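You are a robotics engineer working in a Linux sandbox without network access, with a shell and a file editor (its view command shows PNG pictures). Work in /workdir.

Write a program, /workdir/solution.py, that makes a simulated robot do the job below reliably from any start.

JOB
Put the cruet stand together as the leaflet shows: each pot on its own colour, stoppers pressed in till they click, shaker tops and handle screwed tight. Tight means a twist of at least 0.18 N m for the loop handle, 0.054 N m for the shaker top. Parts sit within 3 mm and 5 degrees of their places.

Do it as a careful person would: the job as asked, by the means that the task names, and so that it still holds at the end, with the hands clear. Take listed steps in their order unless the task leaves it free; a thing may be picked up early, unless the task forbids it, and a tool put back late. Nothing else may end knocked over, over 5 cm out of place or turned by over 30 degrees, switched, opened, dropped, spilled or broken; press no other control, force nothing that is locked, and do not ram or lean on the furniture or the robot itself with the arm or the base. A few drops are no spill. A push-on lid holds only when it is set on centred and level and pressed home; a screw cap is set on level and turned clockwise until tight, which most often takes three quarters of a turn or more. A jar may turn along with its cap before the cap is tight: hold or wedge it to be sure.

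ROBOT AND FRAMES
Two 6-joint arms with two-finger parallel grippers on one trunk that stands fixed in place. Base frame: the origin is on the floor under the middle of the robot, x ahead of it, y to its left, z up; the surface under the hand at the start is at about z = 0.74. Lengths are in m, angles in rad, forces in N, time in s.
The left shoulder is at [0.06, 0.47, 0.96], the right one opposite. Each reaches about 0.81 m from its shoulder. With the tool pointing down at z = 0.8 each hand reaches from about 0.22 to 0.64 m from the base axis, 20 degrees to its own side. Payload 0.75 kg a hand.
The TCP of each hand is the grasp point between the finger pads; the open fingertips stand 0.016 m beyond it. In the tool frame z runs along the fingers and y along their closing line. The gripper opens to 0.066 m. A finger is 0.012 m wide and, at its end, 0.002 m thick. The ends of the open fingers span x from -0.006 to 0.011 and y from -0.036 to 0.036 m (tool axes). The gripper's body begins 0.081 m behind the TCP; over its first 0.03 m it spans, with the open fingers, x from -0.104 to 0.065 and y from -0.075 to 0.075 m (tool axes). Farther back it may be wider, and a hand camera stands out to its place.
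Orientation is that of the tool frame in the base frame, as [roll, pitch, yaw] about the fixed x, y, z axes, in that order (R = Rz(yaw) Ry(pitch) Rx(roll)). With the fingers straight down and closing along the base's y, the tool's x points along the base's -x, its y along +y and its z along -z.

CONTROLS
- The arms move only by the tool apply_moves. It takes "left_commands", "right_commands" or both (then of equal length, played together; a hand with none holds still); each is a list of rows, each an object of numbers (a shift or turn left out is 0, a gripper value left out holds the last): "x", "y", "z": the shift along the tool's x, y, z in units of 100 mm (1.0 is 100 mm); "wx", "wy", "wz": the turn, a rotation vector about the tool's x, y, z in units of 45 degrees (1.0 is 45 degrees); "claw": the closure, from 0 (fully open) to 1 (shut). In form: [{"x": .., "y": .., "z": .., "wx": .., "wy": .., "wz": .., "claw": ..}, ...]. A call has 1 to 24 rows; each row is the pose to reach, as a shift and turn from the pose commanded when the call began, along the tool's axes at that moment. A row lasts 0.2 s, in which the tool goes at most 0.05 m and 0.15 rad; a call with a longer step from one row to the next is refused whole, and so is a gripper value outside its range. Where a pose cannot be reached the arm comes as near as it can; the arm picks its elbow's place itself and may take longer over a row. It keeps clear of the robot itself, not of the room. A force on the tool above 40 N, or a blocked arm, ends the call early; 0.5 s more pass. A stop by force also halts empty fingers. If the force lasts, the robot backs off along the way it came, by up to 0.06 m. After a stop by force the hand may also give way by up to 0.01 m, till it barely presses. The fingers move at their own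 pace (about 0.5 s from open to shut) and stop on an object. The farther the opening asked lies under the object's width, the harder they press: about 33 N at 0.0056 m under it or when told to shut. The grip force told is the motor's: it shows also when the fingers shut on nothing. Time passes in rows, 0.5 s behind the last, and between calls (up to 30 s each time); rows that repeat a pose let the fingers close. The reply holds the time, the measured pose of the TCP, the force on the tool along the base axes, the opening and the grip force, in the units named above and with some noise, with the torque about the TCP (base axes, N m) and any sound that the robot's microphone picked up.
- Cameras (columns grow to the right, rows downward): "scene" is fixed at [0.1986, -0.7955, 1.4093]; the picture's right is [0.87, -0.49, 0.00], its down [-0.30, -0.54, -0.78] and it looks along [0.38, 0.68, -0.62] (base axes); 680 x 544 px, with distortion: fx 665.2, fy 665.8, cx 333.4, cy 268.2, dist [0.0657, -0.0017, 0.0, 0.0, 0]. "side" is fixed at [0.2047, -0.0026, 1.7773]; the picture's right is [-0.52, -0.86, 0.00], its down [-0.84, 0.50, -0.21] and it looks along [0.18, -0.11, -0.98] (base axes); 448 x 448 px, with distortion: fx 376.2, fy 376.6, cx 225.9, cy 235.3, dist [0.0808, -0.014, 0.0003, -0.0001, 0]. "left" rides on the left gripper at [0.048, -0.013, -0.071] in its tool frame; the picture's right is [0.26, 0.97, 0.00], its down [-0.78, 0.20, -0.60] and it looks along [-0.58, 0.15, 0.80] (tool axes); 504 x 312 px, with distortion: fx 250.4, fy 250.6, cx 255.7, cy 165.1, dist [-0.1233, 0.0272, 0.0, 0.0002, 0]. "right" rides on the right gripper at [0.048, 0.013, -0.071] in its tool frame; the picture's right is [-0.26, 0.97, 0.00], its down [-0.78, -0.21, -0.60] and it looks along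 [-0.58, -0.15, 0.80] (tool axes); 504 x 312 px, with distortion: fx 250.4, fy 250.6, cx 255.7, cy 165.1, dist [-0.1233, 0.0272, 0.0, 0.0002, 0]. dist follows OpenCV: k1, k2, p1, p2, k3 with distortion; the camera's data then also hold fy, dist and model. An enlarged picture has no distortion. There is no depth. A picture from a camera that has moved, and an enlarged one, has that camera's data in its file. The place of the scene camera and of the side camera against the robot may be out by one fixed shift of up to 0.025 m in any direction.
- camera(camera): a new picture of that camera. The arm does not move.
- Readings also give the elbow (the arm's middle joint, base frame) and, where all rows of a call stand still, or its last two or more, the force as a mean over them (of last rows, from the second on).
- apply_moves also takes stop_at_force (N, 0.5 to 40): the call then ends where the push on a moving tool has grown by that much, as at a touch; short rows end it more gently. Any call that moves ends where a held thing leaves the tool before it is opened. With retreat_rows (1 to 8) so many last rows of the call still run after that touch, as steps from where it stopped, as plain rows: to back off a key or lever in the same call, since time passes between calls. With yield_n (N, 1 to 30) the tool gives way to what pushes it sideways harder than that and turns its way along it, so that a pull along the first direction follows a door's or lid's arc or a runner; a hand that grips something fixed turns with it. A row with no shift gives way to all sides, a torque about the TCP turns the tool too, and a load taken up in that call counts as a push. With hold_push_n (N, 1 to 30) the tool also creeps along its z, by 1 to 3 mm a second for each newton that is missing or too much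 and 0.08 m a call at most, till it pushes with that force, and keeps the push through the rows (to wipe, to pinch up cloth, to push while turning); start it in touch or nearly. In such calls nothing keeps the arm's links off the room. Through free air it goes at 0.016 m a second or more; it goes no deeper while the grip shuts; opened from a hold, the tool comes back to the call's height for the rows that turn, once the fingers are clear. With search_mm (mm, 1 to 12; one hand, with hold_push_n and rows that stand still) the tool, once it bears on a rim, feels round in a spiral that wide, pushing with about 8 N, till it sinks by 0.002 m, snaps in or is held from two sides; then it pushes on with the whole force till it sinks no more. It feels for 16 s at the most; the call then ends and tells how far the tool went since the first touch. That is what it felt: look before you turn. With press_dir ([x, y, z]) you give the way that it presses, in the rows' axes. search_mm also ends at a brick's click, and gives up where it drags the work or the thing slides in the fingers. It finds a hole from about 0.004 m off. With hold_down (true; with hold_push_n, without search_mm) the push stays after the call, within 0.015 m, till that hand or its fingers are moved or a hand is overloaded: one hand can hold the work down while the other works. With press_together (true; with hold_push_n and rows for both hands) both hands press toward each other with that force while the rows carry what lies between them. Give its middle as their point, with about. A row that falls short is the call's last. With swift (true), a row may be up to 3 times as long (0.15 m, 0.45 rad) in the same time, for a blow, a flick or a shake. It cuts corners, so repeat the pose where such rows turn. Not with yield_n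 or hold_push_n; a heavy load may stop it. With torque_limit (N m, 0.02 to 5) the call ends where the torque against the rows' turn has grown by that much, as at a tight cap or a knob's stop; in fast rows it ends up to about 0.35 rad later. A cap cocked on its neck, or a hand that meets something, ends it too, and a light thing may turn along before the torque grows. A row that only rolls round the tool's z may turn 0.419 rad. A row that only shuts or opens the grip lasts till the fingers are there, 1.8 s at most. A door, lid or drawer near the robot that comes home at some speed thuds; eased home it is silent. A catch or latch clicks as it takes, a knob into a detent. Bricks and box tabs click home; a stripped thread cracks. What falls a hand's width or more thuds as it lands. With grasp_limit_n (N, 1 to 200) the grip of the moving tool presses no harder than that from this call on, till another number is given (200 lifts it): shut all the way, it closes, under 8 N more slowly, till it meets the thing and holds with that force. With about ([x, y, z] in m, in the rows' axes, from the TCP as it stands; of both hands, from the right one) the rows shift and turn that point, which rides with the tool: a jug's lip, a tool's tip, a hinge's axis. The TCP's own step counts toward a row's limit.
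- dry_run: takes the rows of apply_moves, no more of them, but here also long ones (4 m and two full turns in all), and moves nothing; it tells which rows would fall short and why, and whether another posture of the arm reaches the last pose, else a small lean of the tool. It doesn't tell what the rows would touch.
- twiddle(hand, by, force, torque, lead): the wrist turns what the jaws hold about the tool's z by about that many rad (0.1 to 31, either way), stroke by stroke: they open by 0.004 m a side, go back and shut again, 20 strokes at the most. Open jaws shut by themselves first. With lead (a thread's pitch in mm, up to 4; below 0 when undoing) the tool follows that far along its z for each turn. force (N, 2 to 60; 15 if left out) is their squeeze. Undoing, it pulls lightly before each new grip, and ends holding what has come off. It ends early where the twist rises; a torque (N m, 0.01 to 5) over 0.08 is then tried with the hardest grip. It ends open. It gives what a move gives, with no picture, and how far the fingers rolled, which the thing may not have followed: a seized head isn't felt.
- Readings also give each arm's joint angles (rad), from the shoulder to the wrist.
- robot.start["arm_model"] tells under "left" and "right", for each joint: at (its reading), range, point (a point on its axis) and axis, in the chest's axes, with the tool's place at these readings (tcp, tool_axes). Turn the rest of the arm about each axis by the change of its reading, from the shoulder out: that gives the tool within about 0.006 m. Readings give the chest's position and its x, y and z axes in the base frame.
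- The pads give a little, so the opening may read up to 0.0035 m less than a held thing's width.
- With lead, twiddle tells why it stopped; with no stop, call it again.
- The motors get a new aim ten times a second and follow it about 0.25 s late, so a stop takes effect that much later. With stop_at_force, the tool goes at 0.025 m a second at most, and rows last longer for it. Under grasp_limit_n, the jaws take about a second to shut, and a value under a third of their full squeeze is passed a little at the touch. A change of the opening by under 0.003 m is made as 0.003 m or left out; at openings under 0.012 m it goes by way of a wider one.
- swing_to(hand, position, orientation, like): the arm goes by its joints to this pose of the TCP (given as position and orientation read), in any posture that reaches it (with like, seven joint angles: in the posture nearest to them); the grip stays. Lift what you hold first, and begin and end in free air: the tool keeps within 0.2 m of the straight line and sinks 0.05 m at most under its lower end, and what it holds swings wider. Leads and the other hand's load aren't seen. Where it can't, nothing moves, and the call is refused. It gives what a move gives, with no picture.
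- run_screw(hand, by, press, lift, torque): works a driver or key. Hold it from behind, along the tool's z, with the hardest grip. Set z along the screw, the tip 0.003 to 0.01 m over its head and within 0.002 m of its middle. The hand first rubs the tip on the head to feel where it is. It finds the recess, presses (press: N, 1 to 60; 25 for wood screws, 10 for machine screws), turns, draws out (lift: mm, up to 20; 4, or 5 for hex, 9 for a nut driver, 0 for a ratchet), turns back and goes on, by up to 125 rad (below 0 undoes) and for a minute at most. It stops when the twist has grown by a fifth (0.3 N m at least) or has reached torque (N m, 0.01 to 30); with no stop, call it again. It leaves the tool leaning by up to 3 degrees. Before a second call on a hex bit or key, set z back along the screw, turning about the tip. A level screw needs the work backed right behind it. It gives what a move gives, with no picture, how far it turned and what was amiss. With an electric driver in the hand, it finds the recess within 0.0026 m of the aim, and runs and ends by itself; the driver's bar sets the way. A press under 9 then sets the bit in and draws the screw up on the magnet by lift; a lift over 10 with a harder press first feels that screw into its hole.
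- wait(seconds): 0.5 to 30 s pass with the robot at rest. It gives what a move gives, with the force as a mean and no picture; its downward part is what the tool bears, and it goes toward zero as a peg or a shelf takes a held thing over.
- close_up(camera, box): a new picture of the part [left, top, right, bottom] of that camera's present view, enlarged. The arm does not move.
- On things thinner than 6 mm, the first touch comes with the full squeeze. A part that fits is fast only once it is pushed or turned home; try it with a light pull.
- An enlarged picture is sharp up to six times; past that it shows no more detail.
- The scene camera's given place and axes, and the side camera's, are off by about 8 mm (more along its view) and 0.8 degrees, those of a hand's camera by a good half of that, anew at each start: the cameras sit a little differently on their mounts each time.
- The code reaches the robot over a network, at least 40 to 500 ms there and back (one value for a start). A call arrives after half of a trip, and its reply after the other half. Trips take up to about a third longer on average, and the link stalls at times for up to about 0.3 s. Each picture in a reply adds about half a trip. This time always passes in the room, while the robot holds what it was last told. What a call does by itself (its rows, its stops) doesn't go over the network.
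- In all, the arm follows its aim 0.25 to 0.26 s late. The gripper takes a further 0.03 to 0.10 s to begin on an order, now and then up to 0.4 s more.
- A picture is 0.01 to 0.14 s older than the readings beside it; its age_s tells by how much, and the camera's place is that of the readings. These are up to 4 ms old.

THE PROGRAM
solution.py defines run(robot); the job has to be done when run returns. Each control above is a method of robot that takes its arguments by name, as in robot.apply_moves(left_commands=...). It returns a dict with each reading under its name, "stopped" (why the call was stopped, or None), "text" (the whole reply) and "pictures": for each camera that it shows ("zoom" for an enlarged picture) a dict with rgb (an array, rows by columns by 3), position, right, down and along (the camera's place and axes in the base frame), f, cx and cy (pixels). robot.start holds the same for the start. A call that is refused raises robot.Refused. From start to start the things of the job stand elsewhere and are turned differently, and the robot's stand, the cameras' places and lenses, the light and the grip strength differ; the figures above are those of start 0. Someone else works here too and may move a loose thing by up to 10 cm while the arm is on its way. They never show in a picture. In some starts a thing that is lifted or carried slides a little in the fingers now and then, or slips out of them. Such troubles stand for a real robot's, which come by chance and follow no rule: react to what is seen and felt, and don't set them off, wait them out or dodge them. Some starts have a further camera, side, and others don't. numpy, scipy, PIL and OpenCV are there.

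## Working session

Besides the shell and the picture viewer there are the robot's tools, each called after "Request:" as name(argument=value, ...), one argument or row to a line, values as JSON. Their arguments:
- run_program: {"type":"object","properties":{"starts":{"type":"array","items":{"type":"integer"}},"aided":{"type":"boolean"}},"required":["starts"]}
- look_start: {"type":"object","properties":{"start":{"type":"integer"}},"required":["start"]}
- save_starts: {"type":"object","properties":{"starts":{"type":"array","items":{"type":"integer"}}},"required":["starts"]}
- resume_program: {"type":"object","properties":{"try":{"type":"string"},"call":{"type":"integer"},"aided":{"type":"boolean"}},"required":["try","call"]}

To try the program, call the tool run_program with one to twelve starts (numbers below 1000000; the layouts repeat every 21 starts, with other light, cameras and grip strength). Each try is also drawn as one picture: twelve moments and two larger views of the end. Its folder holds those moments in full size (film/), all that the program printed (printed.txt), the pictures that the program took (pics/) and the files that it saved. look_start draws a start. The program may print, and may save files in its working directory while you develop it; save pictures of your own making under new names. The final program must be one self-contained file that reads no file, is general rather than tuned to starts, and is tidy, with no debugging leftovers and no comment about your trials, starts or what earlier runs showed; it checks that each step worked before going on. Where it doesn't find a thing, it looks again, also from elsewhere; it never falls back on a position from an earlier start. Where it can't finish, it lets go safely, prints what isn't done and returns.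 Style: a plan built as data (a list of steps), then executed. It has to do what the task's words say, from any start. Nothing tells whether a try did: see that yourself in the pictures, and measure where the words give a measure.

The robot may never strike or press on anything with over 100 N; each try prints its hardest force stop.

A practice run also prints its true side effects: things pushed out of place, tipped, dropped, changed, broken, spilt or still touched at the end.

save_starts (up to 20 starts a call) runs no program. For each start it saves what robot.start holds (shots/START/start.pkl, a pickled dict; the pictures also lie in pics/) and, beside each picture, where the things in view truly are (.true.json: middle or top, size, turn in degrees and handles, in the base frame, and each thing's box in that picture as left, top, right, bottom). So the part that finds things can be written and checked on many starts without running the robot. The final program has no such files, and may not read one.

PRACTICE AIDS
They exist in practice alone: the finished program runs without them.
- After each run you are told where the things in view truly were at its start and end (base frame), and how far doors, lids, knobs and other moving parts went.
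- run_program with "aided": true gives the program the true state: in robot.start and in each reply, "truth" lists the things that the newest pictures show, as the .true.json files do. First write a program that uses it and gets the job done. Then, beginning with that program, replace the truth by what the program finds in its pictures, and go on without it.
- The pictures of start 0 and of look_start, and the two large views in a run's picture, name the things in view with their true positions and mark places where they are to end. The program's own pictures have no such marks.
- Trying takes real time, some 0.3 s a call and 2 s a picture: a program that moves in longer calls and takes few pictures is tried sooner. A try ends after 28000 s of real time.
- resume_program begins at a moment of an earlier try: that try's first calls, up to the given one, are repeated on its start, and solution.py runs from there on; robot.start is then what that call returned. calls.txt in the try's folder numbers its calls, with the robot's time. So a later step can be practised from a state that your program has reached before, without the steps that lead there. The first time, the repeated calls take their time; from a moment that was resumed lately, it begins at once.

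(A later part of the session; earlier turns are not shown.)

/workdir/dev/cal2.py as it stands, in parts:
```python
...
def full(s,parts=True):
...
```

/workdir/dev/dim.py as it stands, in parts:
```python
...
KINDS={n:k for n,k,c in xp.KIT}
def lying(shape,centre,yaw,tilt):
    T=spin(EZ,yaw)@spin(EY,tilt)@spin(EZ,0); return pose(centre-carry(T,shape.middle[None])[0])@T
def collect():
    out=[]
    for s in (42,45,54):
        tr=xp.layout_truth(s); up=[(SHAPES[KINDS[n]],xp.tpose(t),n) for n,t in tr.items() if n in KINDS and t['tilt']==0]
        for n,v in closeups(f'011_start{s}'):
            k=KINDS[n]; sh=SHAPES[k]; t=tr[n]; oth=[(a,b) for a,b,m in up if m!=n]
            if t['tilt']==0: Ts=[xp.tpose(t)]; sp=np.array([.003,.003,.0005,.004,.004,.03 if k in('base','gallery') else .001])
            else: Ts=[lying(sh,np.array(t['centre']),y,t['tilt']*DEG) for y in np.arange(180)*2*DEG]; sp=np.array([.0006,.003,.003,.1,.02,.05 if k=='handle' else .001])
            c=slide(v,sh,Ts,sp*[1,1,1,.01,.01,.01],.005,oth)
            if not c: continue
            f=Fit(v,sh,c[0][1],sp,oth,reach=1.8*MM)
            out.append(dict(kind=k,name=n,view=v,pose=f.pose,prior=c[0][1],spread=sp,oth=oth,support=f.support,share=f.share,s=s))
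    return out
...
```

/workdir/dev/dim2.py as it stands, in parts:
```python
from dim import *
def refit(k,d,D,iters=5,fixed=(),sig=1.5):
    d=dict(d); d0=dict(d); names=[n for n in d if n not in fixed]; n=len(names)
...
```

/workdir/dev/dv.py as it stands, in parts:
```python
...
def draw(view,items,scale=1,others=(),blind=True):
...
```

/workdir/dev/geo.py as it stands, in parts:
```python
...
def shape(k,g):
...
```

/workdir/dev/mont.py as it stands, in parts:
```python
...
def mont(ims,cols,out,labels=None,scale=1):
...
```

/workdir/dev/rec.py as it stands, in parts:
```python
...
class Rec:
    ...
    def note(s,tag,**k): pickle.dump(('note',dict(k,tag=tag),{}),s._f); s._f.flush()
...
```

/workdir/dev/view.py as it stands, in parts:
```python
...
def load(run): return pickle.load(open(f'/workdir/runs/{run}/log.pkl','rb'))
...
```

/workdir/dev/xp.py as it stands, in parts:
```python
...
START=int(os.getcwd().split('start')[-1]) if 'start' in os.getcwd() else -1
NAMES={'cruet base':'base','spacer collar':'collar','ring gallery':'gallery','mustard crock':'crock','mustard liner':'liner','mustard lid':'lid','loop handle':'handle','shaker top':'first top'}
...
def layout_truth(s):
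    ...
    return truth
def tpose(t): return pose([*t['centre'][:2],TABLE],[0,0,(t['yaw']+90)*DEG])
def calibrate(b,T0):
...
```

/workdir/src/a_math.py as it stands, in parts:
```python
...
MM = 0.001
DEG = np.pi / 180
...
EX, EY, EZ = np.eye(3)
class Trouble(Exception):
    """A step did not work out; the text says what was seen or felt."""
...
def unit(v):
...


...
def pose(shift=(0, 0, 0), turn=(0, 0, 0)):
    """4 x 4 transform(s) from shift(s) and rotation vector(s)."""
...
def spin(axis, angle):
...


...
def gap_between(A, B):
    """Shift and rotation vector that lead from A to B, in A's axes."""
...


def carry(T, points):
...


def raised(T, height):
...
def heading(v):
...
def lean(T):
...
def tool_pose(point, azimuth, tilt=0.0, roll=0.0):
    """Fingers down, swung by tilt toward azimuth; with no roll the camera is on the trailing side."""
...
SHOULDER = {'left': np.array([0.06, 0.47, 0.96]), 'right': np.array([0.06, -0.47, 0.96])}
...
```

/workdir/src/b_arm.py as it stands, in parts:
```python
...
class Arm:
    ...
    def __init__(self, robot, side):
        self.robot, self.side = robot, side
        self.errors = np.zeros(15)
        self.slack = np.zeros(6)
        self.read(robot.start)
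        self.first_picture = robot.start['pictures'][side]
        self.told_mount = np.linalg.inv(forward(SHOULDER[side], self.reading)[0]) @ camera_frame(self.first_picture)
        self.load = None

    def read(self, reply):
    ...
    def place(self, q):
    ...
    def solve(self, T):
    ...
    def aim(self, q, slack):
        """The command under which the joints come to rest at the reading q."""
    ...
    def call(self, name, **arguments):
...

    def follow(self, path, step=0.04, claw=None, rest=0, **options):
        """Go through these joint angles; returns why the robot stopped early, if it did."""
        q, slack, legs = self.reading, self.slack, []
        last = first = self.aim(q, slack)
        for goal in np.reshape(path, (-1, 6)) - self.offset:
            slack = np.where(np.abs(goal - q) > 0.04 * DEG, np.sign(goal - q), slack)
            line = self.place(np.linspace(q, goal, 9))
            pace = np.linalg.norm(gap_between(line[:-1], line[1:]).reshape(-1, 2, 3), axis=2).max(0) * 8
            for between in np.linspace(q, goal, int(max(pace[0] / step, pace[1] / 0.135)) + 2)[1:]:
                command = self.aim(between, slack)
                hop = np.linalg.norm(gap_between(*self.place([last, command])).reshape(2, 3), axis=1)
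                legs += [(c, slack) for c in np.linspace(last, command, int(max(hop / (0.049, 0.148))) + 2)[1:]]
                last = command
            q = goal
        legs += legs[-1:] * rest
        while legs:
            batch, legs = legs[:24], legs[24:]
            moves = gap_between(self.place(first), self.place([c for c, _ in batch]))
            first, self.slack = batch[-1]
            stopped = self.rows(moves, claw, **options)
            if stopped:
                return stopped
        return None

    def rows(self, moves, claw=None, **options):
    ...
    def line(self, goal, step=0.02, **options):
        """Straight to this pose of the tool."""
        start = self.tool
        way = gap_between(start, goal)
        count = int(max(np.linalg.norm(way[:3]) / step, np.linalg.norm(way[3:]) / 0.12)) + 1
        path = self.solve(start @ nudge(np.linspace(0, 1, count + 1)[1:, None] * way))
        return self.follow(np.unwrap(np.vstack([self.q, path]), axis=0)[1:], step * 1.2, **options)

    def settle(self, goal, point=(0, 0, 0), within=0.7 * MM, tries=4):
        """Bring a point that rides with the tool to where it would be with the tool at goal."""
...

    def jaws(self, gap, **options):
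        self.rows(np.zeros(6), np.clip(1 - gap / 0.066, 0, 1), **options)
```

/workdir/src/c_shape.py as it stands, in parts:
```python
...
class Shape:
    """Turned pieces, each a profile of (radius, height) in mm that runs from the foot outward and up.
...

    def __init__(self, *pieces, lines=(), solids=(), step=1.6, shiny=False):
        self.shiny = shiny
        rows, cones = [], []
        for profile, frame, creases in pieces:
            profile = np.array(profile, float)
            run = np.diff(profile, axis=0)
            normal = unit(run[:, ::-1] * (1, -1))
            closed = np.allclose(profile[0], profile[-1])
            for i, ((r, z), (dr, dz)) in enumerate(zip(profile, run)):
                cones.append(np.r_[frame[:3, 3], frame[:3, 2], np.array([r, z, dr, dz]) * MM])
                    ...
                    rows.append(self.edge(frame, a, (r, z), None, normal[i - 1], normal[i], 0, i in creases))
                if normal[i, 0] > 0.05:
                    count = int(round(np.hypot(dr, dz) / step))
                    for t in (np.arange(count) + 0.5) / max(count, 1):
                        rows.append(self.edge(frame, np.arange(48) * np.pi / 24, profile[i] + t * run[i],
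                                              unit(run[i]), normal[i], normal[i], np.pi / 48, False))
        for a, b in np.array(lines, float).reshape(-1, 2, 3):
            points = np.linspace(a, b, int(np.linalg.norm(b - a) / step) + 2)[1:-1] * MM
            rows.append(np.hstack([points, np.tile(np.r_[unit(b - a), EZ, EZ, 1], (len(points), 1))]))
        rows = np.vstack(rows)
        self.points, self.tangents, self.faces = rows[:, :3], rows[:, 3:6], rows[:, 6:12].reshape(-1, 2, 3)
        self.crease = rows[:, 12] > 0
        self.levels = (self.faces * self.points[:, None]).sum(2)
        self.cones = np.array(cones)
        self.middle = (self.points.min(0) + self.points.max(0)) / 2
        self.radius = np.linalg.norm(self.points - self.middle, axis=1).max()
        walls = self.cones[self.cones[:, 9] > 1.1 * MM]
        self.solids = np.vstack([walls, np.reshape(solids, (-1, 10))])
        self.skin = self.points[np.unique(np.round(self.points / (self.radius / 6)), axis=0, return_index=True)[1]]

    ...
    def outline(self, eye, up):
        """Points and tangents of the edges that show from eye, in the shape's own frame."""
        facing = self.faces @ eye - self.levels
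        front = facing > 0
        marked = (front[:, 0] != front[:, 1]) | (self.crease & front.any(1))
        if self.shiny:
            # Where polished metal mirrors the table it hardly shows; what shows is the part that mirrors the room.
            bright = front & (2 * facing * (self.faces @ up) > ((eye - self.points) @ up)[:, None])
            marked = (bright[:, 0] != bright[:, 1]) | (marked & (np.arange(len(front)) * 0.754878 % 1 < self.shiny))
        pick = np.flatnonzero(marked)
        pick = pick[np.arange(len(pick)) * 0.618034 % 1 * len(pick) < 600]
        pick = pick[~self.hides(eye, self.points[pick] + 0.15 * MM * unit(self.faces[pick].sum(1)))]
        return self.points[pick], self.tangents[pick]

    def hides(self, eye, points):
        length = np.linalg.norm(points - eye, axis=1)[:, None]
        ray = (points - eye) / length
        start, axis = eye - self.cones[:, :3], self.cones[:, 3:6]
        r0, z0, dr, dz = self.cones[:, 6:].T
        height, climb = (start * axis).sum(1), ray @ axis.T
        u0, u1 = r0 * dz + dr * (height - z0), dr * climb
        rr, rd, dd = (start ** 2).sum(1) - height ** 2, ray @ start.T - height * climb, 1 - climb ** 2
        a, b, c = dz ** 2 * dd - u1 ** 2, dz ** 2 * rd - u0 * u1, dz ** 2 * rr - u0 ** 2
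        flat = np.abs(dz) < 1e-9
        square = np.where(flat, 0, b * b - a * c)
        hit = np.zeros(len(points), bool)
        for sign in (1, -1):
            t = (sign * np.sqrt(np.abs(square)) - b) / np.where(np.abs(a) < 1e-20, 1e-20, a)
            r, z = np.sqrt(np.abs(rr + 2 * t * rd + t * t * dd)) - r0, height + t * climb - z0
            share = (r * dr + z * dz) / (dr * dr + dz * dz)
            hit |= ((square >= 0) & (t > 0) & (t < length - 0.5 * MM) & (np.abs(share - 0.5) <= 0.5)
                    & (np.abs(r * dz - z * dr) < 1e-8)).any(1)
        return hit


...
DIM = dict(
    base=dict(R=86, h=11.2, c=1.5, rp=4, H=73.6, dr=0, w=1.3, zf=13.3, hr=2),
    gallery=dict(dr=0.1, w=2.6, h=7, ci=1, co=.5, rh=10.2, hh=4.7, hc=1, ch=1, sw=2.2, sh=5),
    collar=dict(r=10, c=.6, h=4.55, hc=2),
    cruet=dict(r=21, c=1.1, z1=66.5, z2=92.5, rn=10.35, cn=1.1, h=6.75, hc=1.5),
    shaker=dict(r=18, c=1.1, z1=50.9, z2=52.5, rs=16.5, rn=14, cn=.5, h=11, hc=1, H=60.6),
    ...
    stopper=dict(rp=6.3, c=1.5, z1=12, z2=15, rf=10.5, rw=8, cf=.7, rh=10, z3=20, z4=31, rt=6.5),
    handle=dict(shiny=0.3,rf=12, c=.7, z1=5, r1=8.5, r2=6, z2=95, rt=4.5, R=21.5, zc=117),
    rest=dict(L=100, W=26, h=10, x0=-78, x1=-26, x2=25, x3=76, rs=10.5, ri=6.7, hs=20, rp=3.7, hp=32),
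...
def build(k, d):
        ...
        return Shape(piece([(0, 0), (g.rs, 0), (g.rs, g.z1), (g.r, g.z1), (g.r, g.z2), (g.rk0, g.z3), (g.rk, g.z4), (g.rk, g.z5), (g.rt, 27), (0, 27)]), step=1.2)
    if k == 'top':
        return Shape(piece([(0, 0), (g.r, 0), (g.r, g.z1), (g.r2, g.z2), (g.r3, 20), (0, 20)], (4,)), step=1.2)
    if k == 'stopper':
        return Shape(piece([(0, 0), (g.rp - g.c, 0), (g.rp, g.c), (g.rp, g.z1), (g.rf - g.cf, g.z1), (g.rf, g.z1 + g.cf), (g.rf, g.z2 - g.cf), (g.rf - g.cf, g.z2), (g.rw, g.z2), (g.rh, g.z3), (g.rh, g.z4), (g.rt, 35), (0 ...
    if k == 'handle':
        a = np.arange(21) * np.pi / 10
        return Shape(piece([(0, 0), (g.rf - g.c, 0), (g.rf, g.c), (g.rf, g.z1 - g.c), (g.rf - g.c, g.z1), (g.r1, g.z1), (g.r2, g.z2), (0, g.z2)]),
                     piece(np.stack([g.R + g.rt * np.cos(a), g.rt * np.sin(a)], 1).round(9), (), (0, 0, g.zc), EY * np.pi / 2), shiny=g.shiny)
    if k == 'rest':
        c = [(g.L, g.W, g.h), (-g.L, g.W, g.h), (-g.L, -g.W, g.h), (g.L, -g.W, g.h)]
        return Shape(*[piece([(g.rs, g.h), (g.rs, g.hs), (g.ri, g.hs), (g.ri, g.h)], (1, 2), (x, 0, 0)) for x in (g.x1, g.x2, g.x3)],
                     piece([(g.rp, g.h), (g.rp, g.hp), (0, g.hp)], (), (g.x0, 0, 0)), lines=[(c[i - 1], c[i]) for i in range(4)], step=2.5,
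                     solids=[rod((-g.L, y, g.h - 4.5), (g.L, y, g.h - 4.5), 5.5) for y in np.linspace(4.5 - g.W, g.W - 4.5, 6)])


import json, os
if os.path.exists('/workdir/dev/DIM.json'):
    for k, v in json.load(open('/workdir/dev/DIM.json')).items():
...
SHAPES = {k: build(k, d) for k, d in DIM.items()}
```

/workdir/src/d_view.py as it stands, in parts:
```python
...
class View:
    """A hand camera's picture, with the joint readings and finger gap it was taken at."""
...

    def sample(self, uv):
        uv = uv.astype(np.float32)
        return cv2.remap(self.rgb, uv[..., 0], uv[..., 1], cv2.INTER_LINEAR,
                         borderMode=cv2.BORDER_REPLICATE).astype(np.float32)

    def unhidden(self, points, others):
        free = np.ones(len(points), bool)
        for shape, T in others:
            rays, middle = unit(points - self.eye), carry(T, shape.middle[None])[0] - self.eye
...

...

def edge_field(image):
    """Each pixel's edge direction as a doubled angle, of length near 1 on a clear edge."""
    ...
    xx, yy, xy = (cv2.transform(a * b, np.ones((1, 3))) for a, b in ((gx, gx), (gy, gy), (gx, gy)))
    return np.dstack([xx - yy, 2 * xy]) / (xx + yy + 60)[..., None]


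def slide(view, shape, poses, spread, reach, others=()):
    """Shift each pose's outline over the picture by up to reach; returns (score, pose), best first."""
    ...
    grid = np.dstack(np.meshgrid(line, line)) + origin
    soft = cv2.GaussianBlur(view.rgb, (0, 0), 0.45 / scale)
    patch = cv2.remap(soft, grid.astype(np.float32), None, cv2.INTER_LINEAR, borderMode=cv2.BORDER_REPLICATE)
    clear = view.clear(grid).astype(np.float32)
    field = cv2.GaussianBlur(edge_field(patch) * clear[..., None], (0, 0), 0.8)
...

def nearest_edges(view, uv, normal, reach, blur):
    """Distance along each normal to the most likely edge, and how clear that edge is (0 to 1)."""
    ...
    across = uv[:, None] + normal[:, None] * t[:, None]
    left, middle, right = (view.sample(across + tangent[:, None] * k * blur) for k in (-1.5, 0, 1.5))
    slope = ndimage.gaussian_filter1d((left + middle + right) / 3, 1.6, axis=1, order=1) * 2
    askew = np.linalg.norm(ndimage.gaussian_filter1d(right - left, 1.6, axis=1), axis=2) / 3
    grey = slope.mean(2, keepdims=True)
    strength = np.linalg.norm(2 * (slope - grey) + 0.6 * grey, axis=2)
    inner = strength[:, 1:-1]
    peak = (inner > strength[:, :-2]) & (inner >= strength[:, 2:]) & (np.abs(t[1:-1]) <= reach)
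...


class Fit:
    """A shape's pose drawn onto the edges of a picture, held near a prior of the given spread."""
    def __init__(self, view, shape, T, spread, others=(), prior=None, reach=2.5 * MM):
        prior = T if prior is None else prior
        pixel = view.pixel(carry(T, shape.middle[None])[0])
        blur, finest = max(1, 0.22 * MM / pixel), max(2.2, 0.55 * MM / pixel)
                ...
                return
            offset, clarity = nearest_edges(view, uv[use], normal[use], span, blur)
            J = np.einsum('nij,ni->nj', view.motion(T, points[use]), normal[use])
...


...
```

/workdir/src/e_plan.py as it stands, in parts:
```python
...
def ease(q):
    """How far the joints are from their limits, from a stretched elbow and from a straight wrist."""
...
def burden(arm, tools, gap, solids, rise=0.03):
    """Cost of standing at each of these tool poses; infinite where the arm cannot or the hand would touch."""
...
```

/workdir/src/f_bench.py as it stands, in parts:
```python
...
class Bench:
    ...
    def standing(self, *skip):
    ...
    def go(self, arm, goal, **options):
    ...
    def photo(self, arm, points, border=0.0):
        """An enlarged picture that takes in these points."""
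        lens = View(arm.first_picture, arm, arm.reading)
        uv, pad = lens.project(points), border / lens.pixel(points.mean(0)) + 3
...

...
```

View /workdir/tmp/m.png

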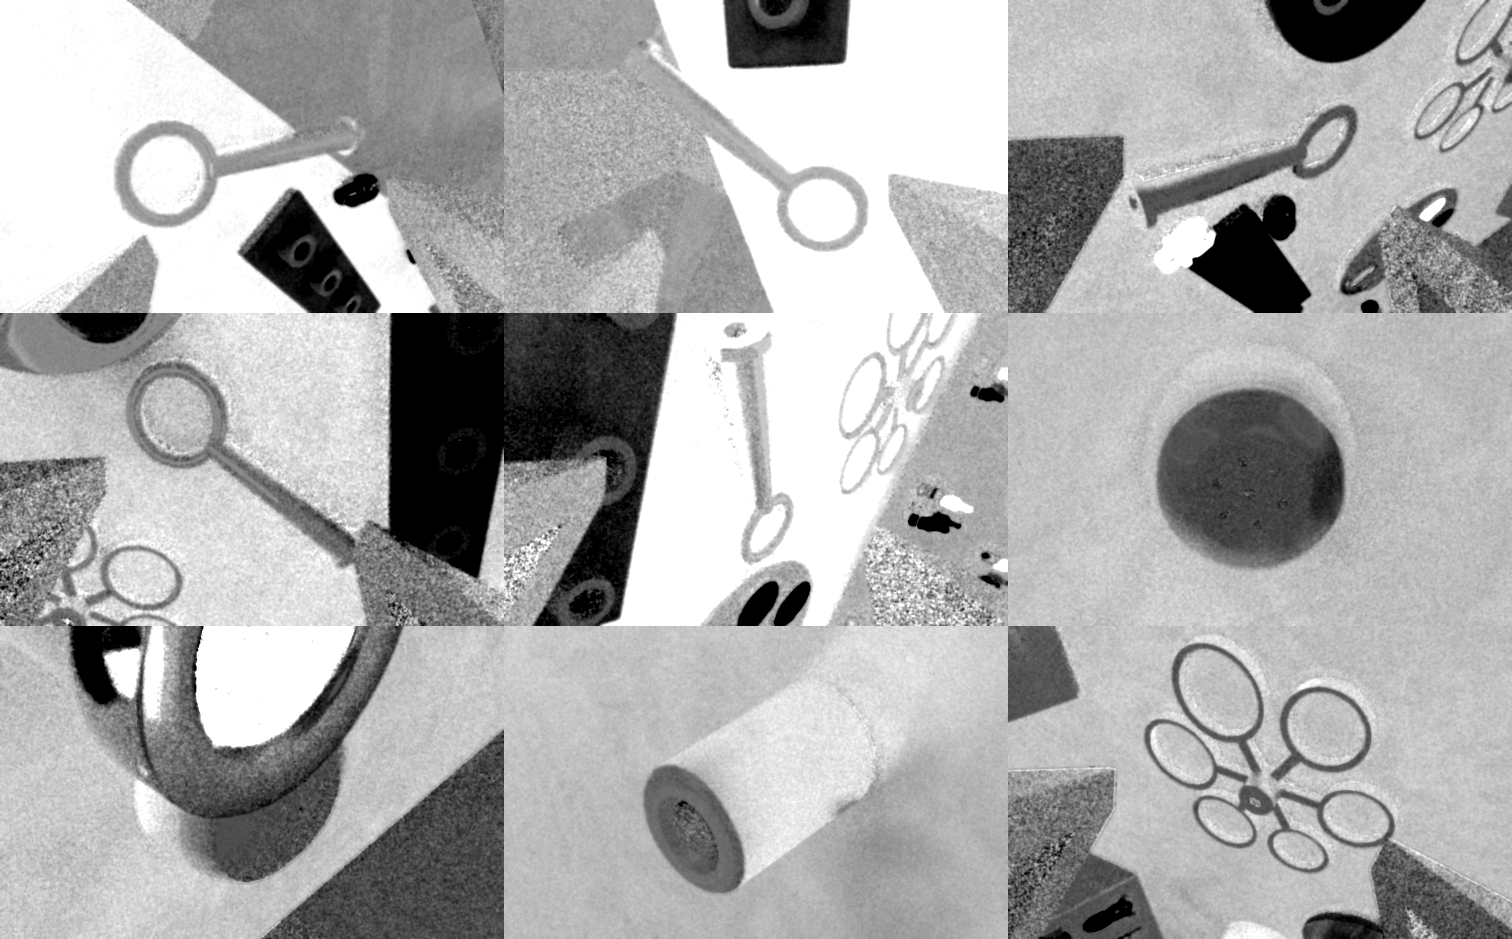

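```bash
cd /workdir; export OMP_NUM_THREADS=1; python3 - <<'E'
p='src/c_shape.py'; s=open(p).read()
s=s.replace("solids=(), step=1.6, shiny=False):\n        self.shiny = shiny","solids=(), step=1.6):\n        self.shiny = False")
s=s.replace(", shiny=g.shiny)",")").replace("shiny=0.3,","")
s=s.replace("(bright[:, 0] != bright[:, 1]) | (marked & (np.arange(len(front)) * 0.754878 % 1 < self.shiny))","(bright[:, 0] != bright[:, 1]) | self.ruled")
s=s.replace("""np.tile(np.r_[unit(b - a), EZ, EZ, 1], (len(points), 1))""","""np.tile(np.r_[unit(b - a), EZ, EZ, 2], (len(points), 1))""")
s=s.replace("self.crease = rows[:, 12] > 0","self.crease, self.ruled = rows[:, 12] > 0, rows[:, 12] > 1")
s=s.replace("""    def hides(""","""    def polished(self):
        twin = copy.copy(self)
        twin.shiny = True
        return twin

    def hides(""")
open(p,'w').write(s)
p='src/a_math.py'; s=open(p).read(); s="import copy\n\n"+s; open(p,'w').write(s)
p='src/d_view.py'; s=open(p).read()
a=s.index("    def sample(self, uv):"); b=s.index("    def unhidden(")
s=s[:a]+'''    def tones(self, shiny):
        """The picture with colour stressed over brightness; for polished metal, hardly anything but colour."""
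        if shiny:
            mix = np.array([(-260, 350, -90), (-50, -50, 100), (3, 3, 3)], np.float32)
            return cv2.transform(np.log(cv2.GaussianBlur(self.rgb.astype(np.float32), (0, 0), 0.6) + 20), mix)
        return cv2.transform(self.rgb.astype(np.float32), 2 * np.eye(3) - 1.4 / 3)

'''+s[b:]
s=s.replace('''def edge_field(image):''','''def sample(image, uv):
    return cv2.remap(image, uv.astype(np.float32), None, cv2.INTER_LINEAR, borderMode=cv2.BORDER_REPLICATE)


def edge_field(image):''')
s=s.replace("""    soft = cv2.GaussianBlur(view.rgb, (0, 0), 0.45 / scale)
    patch = cv2.remap(soft, grid.astype(np.float32), None, cv2.INTER_LINEAR, borderMode=cv2.BORDER_REPLICATE)
""","""    patch = sample(cv2.GaussianBlur(view.tones(shape.shiny), (0, 0), 0.45 / scale), grid)
""")
s=s.replace("def nearest_edges(view, uv","def nearest_edges(image, uv").replace("(view.sample(across","(sample(image, across")
s=s.replace("""    grey = slope.mean(2, keepdims=True)
    strength = np.linalg.norm(2 * (slope - grey) + 0.6 * grey, axis=2)
""","""    strength = np.linalg.norm(slope, axis=2)
""")
s=s.replace("nearest_edges(view, uv[use]","nearest_edges(image, uv[use]").replace("        prior = T if prior is None else prior\n","        prior, image = T if prior is None else prior, view.tones(shape.shiny)\n")
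s=s.replace("(xx + yy + 60)","(xx + yy + 40)")
open(p,'w').write(s)
import json
d=json.load(open('dev/DIM.json')); d['handle'].update(rf=12,z1=5,r1=8,r2=5.5,z2=96,rt=4.5,R=21.5,zc=117); d['handle'].pop('shiny'); json.dump(d,open('dev/DIM.json','w'))
p='dev/dim.py'; s=open(p).read()
s=s.replace("sh=SHAPES[k]; t=","sh=SHAPES[k].polished() if k in POL else SHAPES[k]; t=").replace("def lying","POL=os.environ.get('POL','handle').split()\ndef lying")
open(p,'w').write(s)
p='dev/dim2.py'; s=open(p).read()
s=s.replace("from dim import *","from dim import *\nbuild=lambda k,d:c_shape.build(k,d).polished() if k in POL else c_shape.build(k,d)")
open(p,'w').write(s)
E
cat > dev/t0.py <<'E'
from dim import *
D=pickle.load(open('tmp/dim.pkl','rb'))
for k in DIM:
    G={}
    for d in D:
        if d['kind']==k and d['support']>.3: G.setdefault((d['s'],d['name']),[]).append(d['pose'][:2,3]*1e3)
    if G: print(k,'sup %.2f scatter %.2f'%(np.median([d['support'] for d in D if d['kind']==k]),np.sqrt(np.mean([np.var(g,0).sum() for g in G.values()]))),end=' | ')
print()
S=[d for d in D if d['kind']=='handle']
mont([draw(d['view'],[(SHAPES[d['kind']].polished(),d['pose'])],1,blind=False) for d in S],3,'tmp/m.png')
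E
POL="handle top collar gallery base" python3 dev/dim.py >/dev/null; python3 dev/t0.py;  python3 dev/dim.py >/dev/null; python3 dev/t0.py; python3 dev/dim2.py handle;  python3 dev/t0.py
```

```text
base sup 0.55 scatter 1.16 | gallery sup 0.47 scatter 0.95 | collar sup 0.64 scatter 1.19 | cruet sup 0.74 scatter 1.33 | shaker sup 0.82 scatter 0.74 | crock sup 0.90 scatter 0.90 | liner sup 0.79 scatter 0.82 | lid sup 0.90 scatter 0.96 | top sup 0.41 scatter 0.88 | stopper sup 0.81 scatter 1.00 | handle sup 0.44 scatter 2.05 | 
base sup 0.74 scatter 1.11 | gallery sup 0.54 scatter 1.09 | collar sup 0.82 scatter 0.85 | cruet sup 0.74 scatter 1.33 | shaker sup 0.82 scatter 0.74 | crock sup 0.90 scatter 0.90 | liner sup 0.79 scatter 0.82 | lid sup 0.90 scatter 0.96 | top sup 0.72 scatter 0.81 | stopper sup 0.81 scatter 1.00 | handle sup 0.44 scatter 2.05 | 
handle sup 0.50 n 9 rf 12.18(+0.2~0.3) c 0.20(+0.0~0.2) z1 5.01(+0.0~0.3) r1 8.48(+0.5~0.2) r2 6.55(+1.0~0.2) z2 96.92(+0.9~0.5) rt 4.42(-0.1~0.1) R 20.95(-0.6~0.1) zc 117.16(+0.2~0.3)
base sup 0.74 scatter 1.11 | gallery sup 0.54 scatter 1.09 | collar sup 0.82 scatter 0.85 | cruet sup 0.74 scatter 1.33 | shaker sup 0.82 scatter 0.74 | crock sup 0.90 scatter 0.90 | liner sup 0.79 scatter 0.82 | lid sup 0.90 scatter 0.96 | top sup 0.72 scatter 0.81 | stopper sup 0.81 scatter 1.00 | handle sup 0.49 scatter 1.45 | 
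```

View /workdir/tmp/m.png

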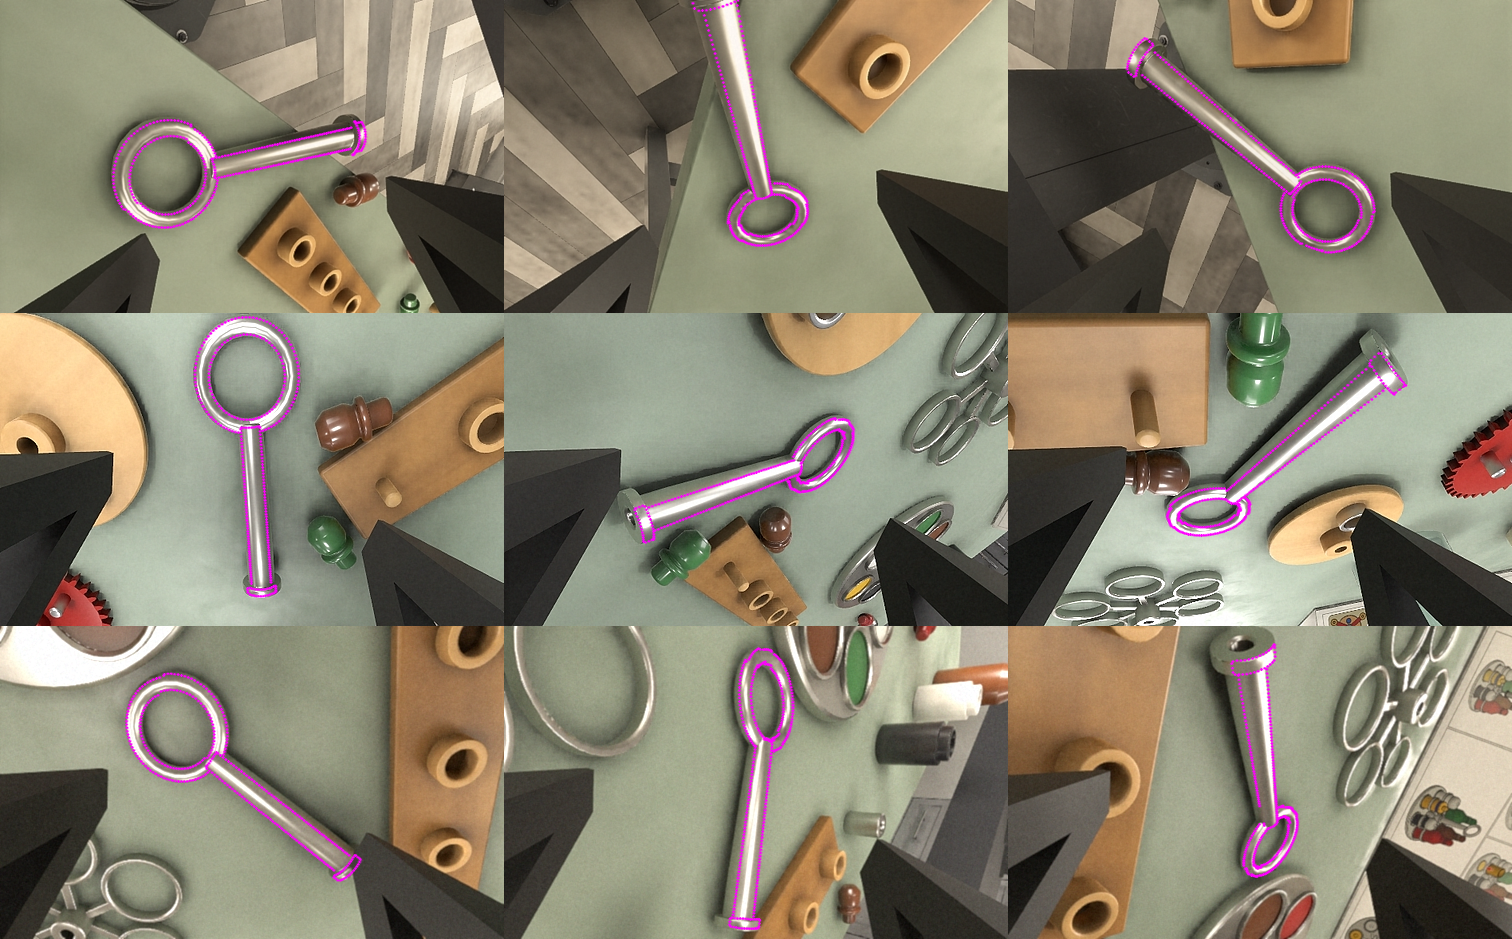

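```bash
cd /workdir
python3 - <<'E'
import json
d=json.load(open('dev/DIM.json'))
d['collar'].update(r=10.05,h=4.6,hc=1.3,c=.85)
d['cruet'].update(r=21.15,c=.8,z1=69,z2=91.6,rn=11,cn=.6,h=7.1,hc=.9)
d['shaker'].update(r=18.15,c=1.2,z1=51.8,z2=52.6,rs=17.2,rn=14.3,cn=1,h=11.1,hc=.3,H=61.2)
d['crock'].update(r=18.15,h=14.75); d['liner'].update(r=14.1,rf=18,h=11,z1=42)
d['lid'].update(z1=6.4,z2=8.9,z4=14.3,z5=23.4,rt=3.7,r=18.15); d['top'].update(r=18.1)
d['gallery'].update(h=7.5,sh=7,rh=10.5,hc=.8,ch=.8,dr=.3,w=2.35); d['base'].update(c=1)
json.dump(d,open('dev/DIM.json','w'))
p='src/b_arm.py'; s=open(p).read()
s=s.replace("""    def follow(self, path, step=0.04, claw=None, rest=0, **options):
        \"\"\"Go through these joint angles; returns why the robot stopped early, if it did.\"\"\"
        q, slack, legs = self.reading, self.slack, []
        last = first = self.aim(q, slack)
""","""    def follow(self, path, step=0.04, claw=None, rest=0, pressed=False, **options):
        \"\"\"Go through these joint angles; returns why the robot stopped early, if it did.

        A pressed arm is held back by something, so its command is not where its readings suggest.\"\"\"
        q, slack, legs = self.sent if pressed else self.reading, self.slack, []
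        last = first = self.aim(q, slack)
""")
s=s.replace("""        legs += legs[-1:] * rest
""","""        legs, self.sent = legs + legs[-1:] * rest, q
""")
s=s.replace("""        start = self.tool
        way""","""        start = self.place(self.sent + self.offset) if options.get('pressed') else self.tool
        way""")
s=s.replace("np.vstack([self.q, path])","np.vstack([self.q, path])")
s=s.replace("        self.load = None\n","        self.load, self.hold, self.sent = None, np.eye(4), self.reading\n")
s=s.replace("""    def jaws(""","""    def relax(self):
        \"\"\"Stop pressing: bring the command back to where the arm is.\"\"\"
        self.rows(gap_between(self.place(self.aim(self.sent, self.slack)), self.place(self.aim(self.reading, 0))))
        self.sent, self.slack = self.reading, np.zeros(6)

    def jaws(""")
open(p,'w').write(s)
p='src/f_bench.py'; s=open(p).read()
s=s.replace("""        lens = View(arm""","""        arm.call('wait', seconds=0.5)
        lens = View(arm""")
open(p,'w').write(s)
E
cat > src/g_hands.py <<'E'
from f_bench import *

GRIP = {'base': (45, 8), 'collar': (20, 20), 'gallery': (16.5, 21), 'cruet': (100, 22), 'stopper': (25.5, 20),
        'shaker': (46, 36), 'top': (9, 36), 'crock': (46, 36), 'liner': (49.5, 36), 'lid': (20, 14),
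        'handle': (80, 13)}
AZIMUTHS = np.arange(36) * 10 * DEG
ON_TABLE = np.array([3 * MM, 3 * MM, 0.5 * MM, 0.004, 0.004, 0.001])


def log(*a):
    pass


def grasp_poses(kind, azimuth, tilt, depth):
    """Tool poses in the thing's frame, with the fingertips this deep beyond the gripped point."""
    return tool_pose(GRIP[kind][0] * MM * EZ, azimuth, tilt) @ pose((-1.2 * MM, 0, depth - 0.016))


class Hands(Bench):

    def plan(self, thing, start, goal, arms=None):
        """The cheapest way to carry a thing from one pose to another: cost, arm, grasp in the thing's frame."""
        width, upright = GRIP[thing.kind][1] * MM, lean(start) < 20 * DEG
        solids, best = self.solids(thing), (np.inf, None, None)
        if upright:
            azimuths, tilts, depths = AZIMUTHS, np.arange(-45, 61, 15) * DEG, (7 * MM, 5 * MM)
        else:
            azimuths = heading(-start[2, :2]) + np.array([0, 180, -15, 15, 165, 195]) * DEG
            tilts, depths = np.array([-90, -75, -60, -45, -30, 30, 45, 60, 75, 90]) * DEG, (7 * MM, 4.5 * MM, 2.5 * MM)
        for arm in arms or self.arms:
            for depth in depths:
                grasps = grasp_poses(thing.kind, azimuths, tilts[:, None], depth)
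                cost = burden(arm, start @ grasps, width + 0.012, solids)
                if np.isfinite(cost).any():
                    turned = grasps if thing.kind == 'gallery' else grasp_poses(thing.kind, AZIMUTHS, tilts[:, None], depth)
                    put = burden(arm, goal @ turned, width + 0.006, solids)
                    cost += put if thing.kind == 'gallery' else put.min(1, keepdims=True)
                    cost += (tilts[:, None] / ((40 if upright else 90) * DEG)) ** 2 + (7 * MM - depth) / (8 * MM)
                    if cost.min() < best[0]:
                        best = cost.min(), arm, grasps[np.unravel_index(cost.argmin(), cost.shape)]
        return best

    def measure(self, arm, thing, spread, reach, view=None):
        view = view or self.photo(arm, carry(thing.pose, thing.shape.skin), reach)
        shape = thing.shape.polished() if thing.kind == 'handle' else thing.shape
        others = self.others(arm, thing)
        found = slide(view, shape, [thing.pose], spread * (1, 1, 1, 0, 0, 0), reach, others)
        start = found[0][1] if found else thing.pose
        fit = Fit(view, shape, start, spread, others, thing.pose, 1.5 * MM)
        self.robot.note('fit', name=thing.name, pose=fit.pose, prior=thing.pose, errors=arm.errors.copy(), q=arm.reading, gap=arm.gap, side=arm.side, others=[(t.kind, t.pose) for t in self.standing(thing)])
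        log('measure', thing.name, 'sup %.2f share %.2f' % (fit.support, fit.share), (fit.pose - thing.pose)[:3, 3] * 1e3, gap_between(thing.pose, fit.pose)[3:] / DEG)
        return fit

    def backed_off(self, arm, tool, distance=0.06):
        """The tool drawn back along its fingers."""
        for share in (1, 0.7, 0.4):
            back = tool @ pose(-distance * share * EZ)
            if ease(arm.solve(back)) > -0.03:
                break
        return back

    def pick(self, thing, arm, grasp):
        width = GRIP[thing.kind][1] * MM
        arm.jaws(width + 0.016)
        self.go(arm, arm.solve(self.backed_off(arm, thing.pose @ grasp)))
        spread = ON_TABLE * (1, 1, 1, 1, 1, 30 if thing.kind in ('base', 'gallery') else 1)
        if lean(thing.pose) > 20 * DEG:
            spread = np.array([1 * MM, 3 * MM, 3 * MM, 0.08, 0.02, 0.03 if thing.kind == 'handle' else 0.001])
        fit = self.measure(arm, thing, spread, 8 * MM)
        if fit.support < 0.4:
            raise Trouble('the %s is not where it was' % thing.name)
        thing.pose = fit.pose
        tool = thing.pose @ grasp
        arm.line(tool @ pose(-0.018 * EZ))
        arm.line(tool, step=0.01)
        miss = arm.settle(tool, (0, 0, 0.01), 1 * MM, 2)
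        arm.jaws(0)
        arm.load, arm.hold = thing, np.linalg.inv(arm.tool) @ thing.pose
        log('pick', thing.name, arm.side, 'miss', miss * 1e3, 'gap', arm.gap * 1e3, 'hold', arm.hold[:3, 3] * 1e3, 'tilt', lean(tool) / DEG)
        arm.line(raised(arm.tool, 0.025))

    def in_hand(self, arm):
        thing = arm.load
        view = self.photo(arm, carry(arm.tool @ arm.hold, thing.shape.skin), 3 * MM)
        thing.pose = view.tool @ arm.hold
        fit = self.measure(arm, thing, np.array([1.5 * MM, 1.5 * MM, 1 * MM, 0.02, 0.02, 0.02 if thing.kind in ('base', 'gallery', 'handle') else 0.001]), 2 * MM, view)
        if fit.support > 0.4:
            arm.hold = np.linalg.inv(view.tool) @ fit.pose

    def put(self, arm, seat, entry, host=None):
        """Set the held thing at seat; entry is the height above it at which the two first meet."""
        thing = arm.load
        width = GRIP[thing.kind][1] * MM
        turns = spin(EZ, np.zeros(1) if thing.kind in ('gallery', 'base') else AZIMUTHS)
        cost = burden(arm, seat @ turns @ np.linalg.inv(arm.hold), width + 0.006, self.solids())
        seat = seat @ turns[cost.argmin()]
        self.go(arm, arm.solve(raised(seat @ np.linalg.inv(arm.hold), entry + 0.03)))
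        arm.line(raised(seat @ np.linalg.inv(arm.hold), entry + 0.012))
        self.in_hand(arm)
        if host:
            fit = self.measure(arm, host, ON_TABLE * (1, 1, 1, 1, 1, 20 if host.kind in ('base', 'gallery') else 1), 3 * MM)
            if fit.support > 0.4:
                seat, host.pose = fit.pose @ np.linalg.inv(host.pose) @ seat, fit.pose
        goal = seat @ np.linalg.inv(arm.hold)
        arm.line(raised(goal, entry + 0.005))
        miss = arm.settle(raised(goal, entry + 0.003), arm.hold[:3, 3])
        log('put', thing.name, 'cost %.1f' % cost.min(), 'tilt', lean(goal) / DEG, 'miss', miss * 1e3)
        arm.line(raised(goal, -0.004), step=0.006)
        log('  down', (arm.tool @ arm.hold - seat)[:3, 3] * 1e3, arm.force)
        arm.relax()
        log('  relaxed', (arm.tool @ arm.hold - seat)[:3, 3] * 1e3, arm.force)
        if (arm.tool @ arm.hold - seat)[2, 3] > 3 * MM:
            arm.line(raised(goal, entry + 0.012))
            raise Trouble('the %s did not go in' % thing.name)
        thing.pose = seat
        return seat

    def let_go(self, arm, gap=None):
        thing, arm.load = arm.load, None
        arm.jaws(GRIP[thing.kind][1] * MM + 0.008)
        log('  opened', (arm.tool @ arm.hold - thing.pose)[:3, 3] * 1e3)
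        arm.line(self.backed_off(arm, arm.tool))
        self.measure(arm, thing, ON_TABLE * (1, 1, 4, 5, 5, 30 if thing.kind in ('base', 'gallery') else 1), 3 * MM)
E
cat >> dev/xp.py <<'E'
import g_hands; from g_hands import *
def log(*a):
    global _log
    _log=_log or open('log.txt','a'); print('[%d %.0f]'%(REC[0].n,REC[0].clock) if REC else '',*a,file=_log,flush=True)
g_hands.log=log; REC=[]
def save(b,tag):
    r=b.robot; b.robot=None
    for a in b.arms: a.robot=None
    shapes={t.name:t.shape for t in b.things.values()}
    for t in b.things.values(): t.shape=None
    pickle.dump(b,open(f'state_{r.n}.pkl','wb')); b.robot=r; log('STATE',tag)
    for a in b.arms: a.robot=r
    for t in b.things.values(): t.shape=shapes[t.name]
def load(robot,run,n):
    b=pickle.load(open(f'/workdir/runs/{run}_start{START}/state_{n}.pkl','rb')); r=Rec(robot); r.n=n; REC[:]=[r]; b.robot=r
    for a in b.arms: a.robot=r
    for t in b.things.values(): t.shape=SHAPES[t.kind]
    return b
def truth_bench(robot,cls=Hands):
    r=Rec(robot); REC[:]=[r]; b=cls(r); tr=layout_truth(START); b.truth=tr
    calibrate(b,tpose(tr['base']))
    for n,t in tr.items():
        if n in b.things and n!='base' and t['tilt']==0: b.things[n].pose=tpose(t)
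    b.obstacles+=[rod((780,y,740),(860,y,940),25) for y in range(-500,500,40)]
    return b
def retruth(b,name):
    r=b.robot.camera(camera='scene'); T={NAMES.get(t['name'],t['name']):t for t in r['truth']}
    log('truth',name,T.get(name) and [T[name][k] for k in ('centre','yaw','tilt')])
    return T.get(name)
E
cat > dev/lay.py <<'E'
from dv import *; import xp,c_shape
ims=[]
for s in map(int,sys.argv[1:]):
    im=np.full((330,560,3),255,np.uint8); px=lambda p:(int((.56-p[1])*500),int((.85-p[0])*500))
    for h,S in SHOULDER.items(): cv2.circle(im,px(S),int(.55*500),(200,200,200),1)
    for n,t in xp.layout_truth(s).items():
        if n not in xp.KINDS: continue
        c=t['centre']; col={'oil':(0,150,0),'vin':(30,70,130),'sau':(0,0,255),'cro':(0,200,230),'lid':(0,200,230),'lin':(255,0,0)}.get(n[:3],(60,60,60))
        if n=='handle':
            d=np.array([np.cos((t['yaw']-90)*DEG),np.sin((t['yaw']-90)*DEG),0]); cv2.line(im,px(c-d*.07),px(c+d*.03),col,3); cv2.circle(im,px(c+d*.046),12,col,2)
        else: cv2.circle(im,px(c),int(t['size'][1]*250),col,-1 if 'stop' in n else 2)
        if n=='base': cv2.line(im,px(c),px(c+.08*np.array([np.cos((t['yaw']+90)*DEG),np.sin((t['yaw']+90)*DEG),0])),(30,70,130),2)
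    cv2.putText(im,str(s),(5,20),0,.7,(0,0,0),2); cv2.rectangle(im,(0,0),(559,329),0); ims.append(im)
mont(ims,4,'tmp/m.png',scale=.75)
E
sed -i 's/^def tpose(t)/KINDS={n:k for n,k,c in KIT}\ndef tpose(t)/' dev/xp.py; python3 dev/lay.py $(seq 0 20)
```

```text
(no output)
```

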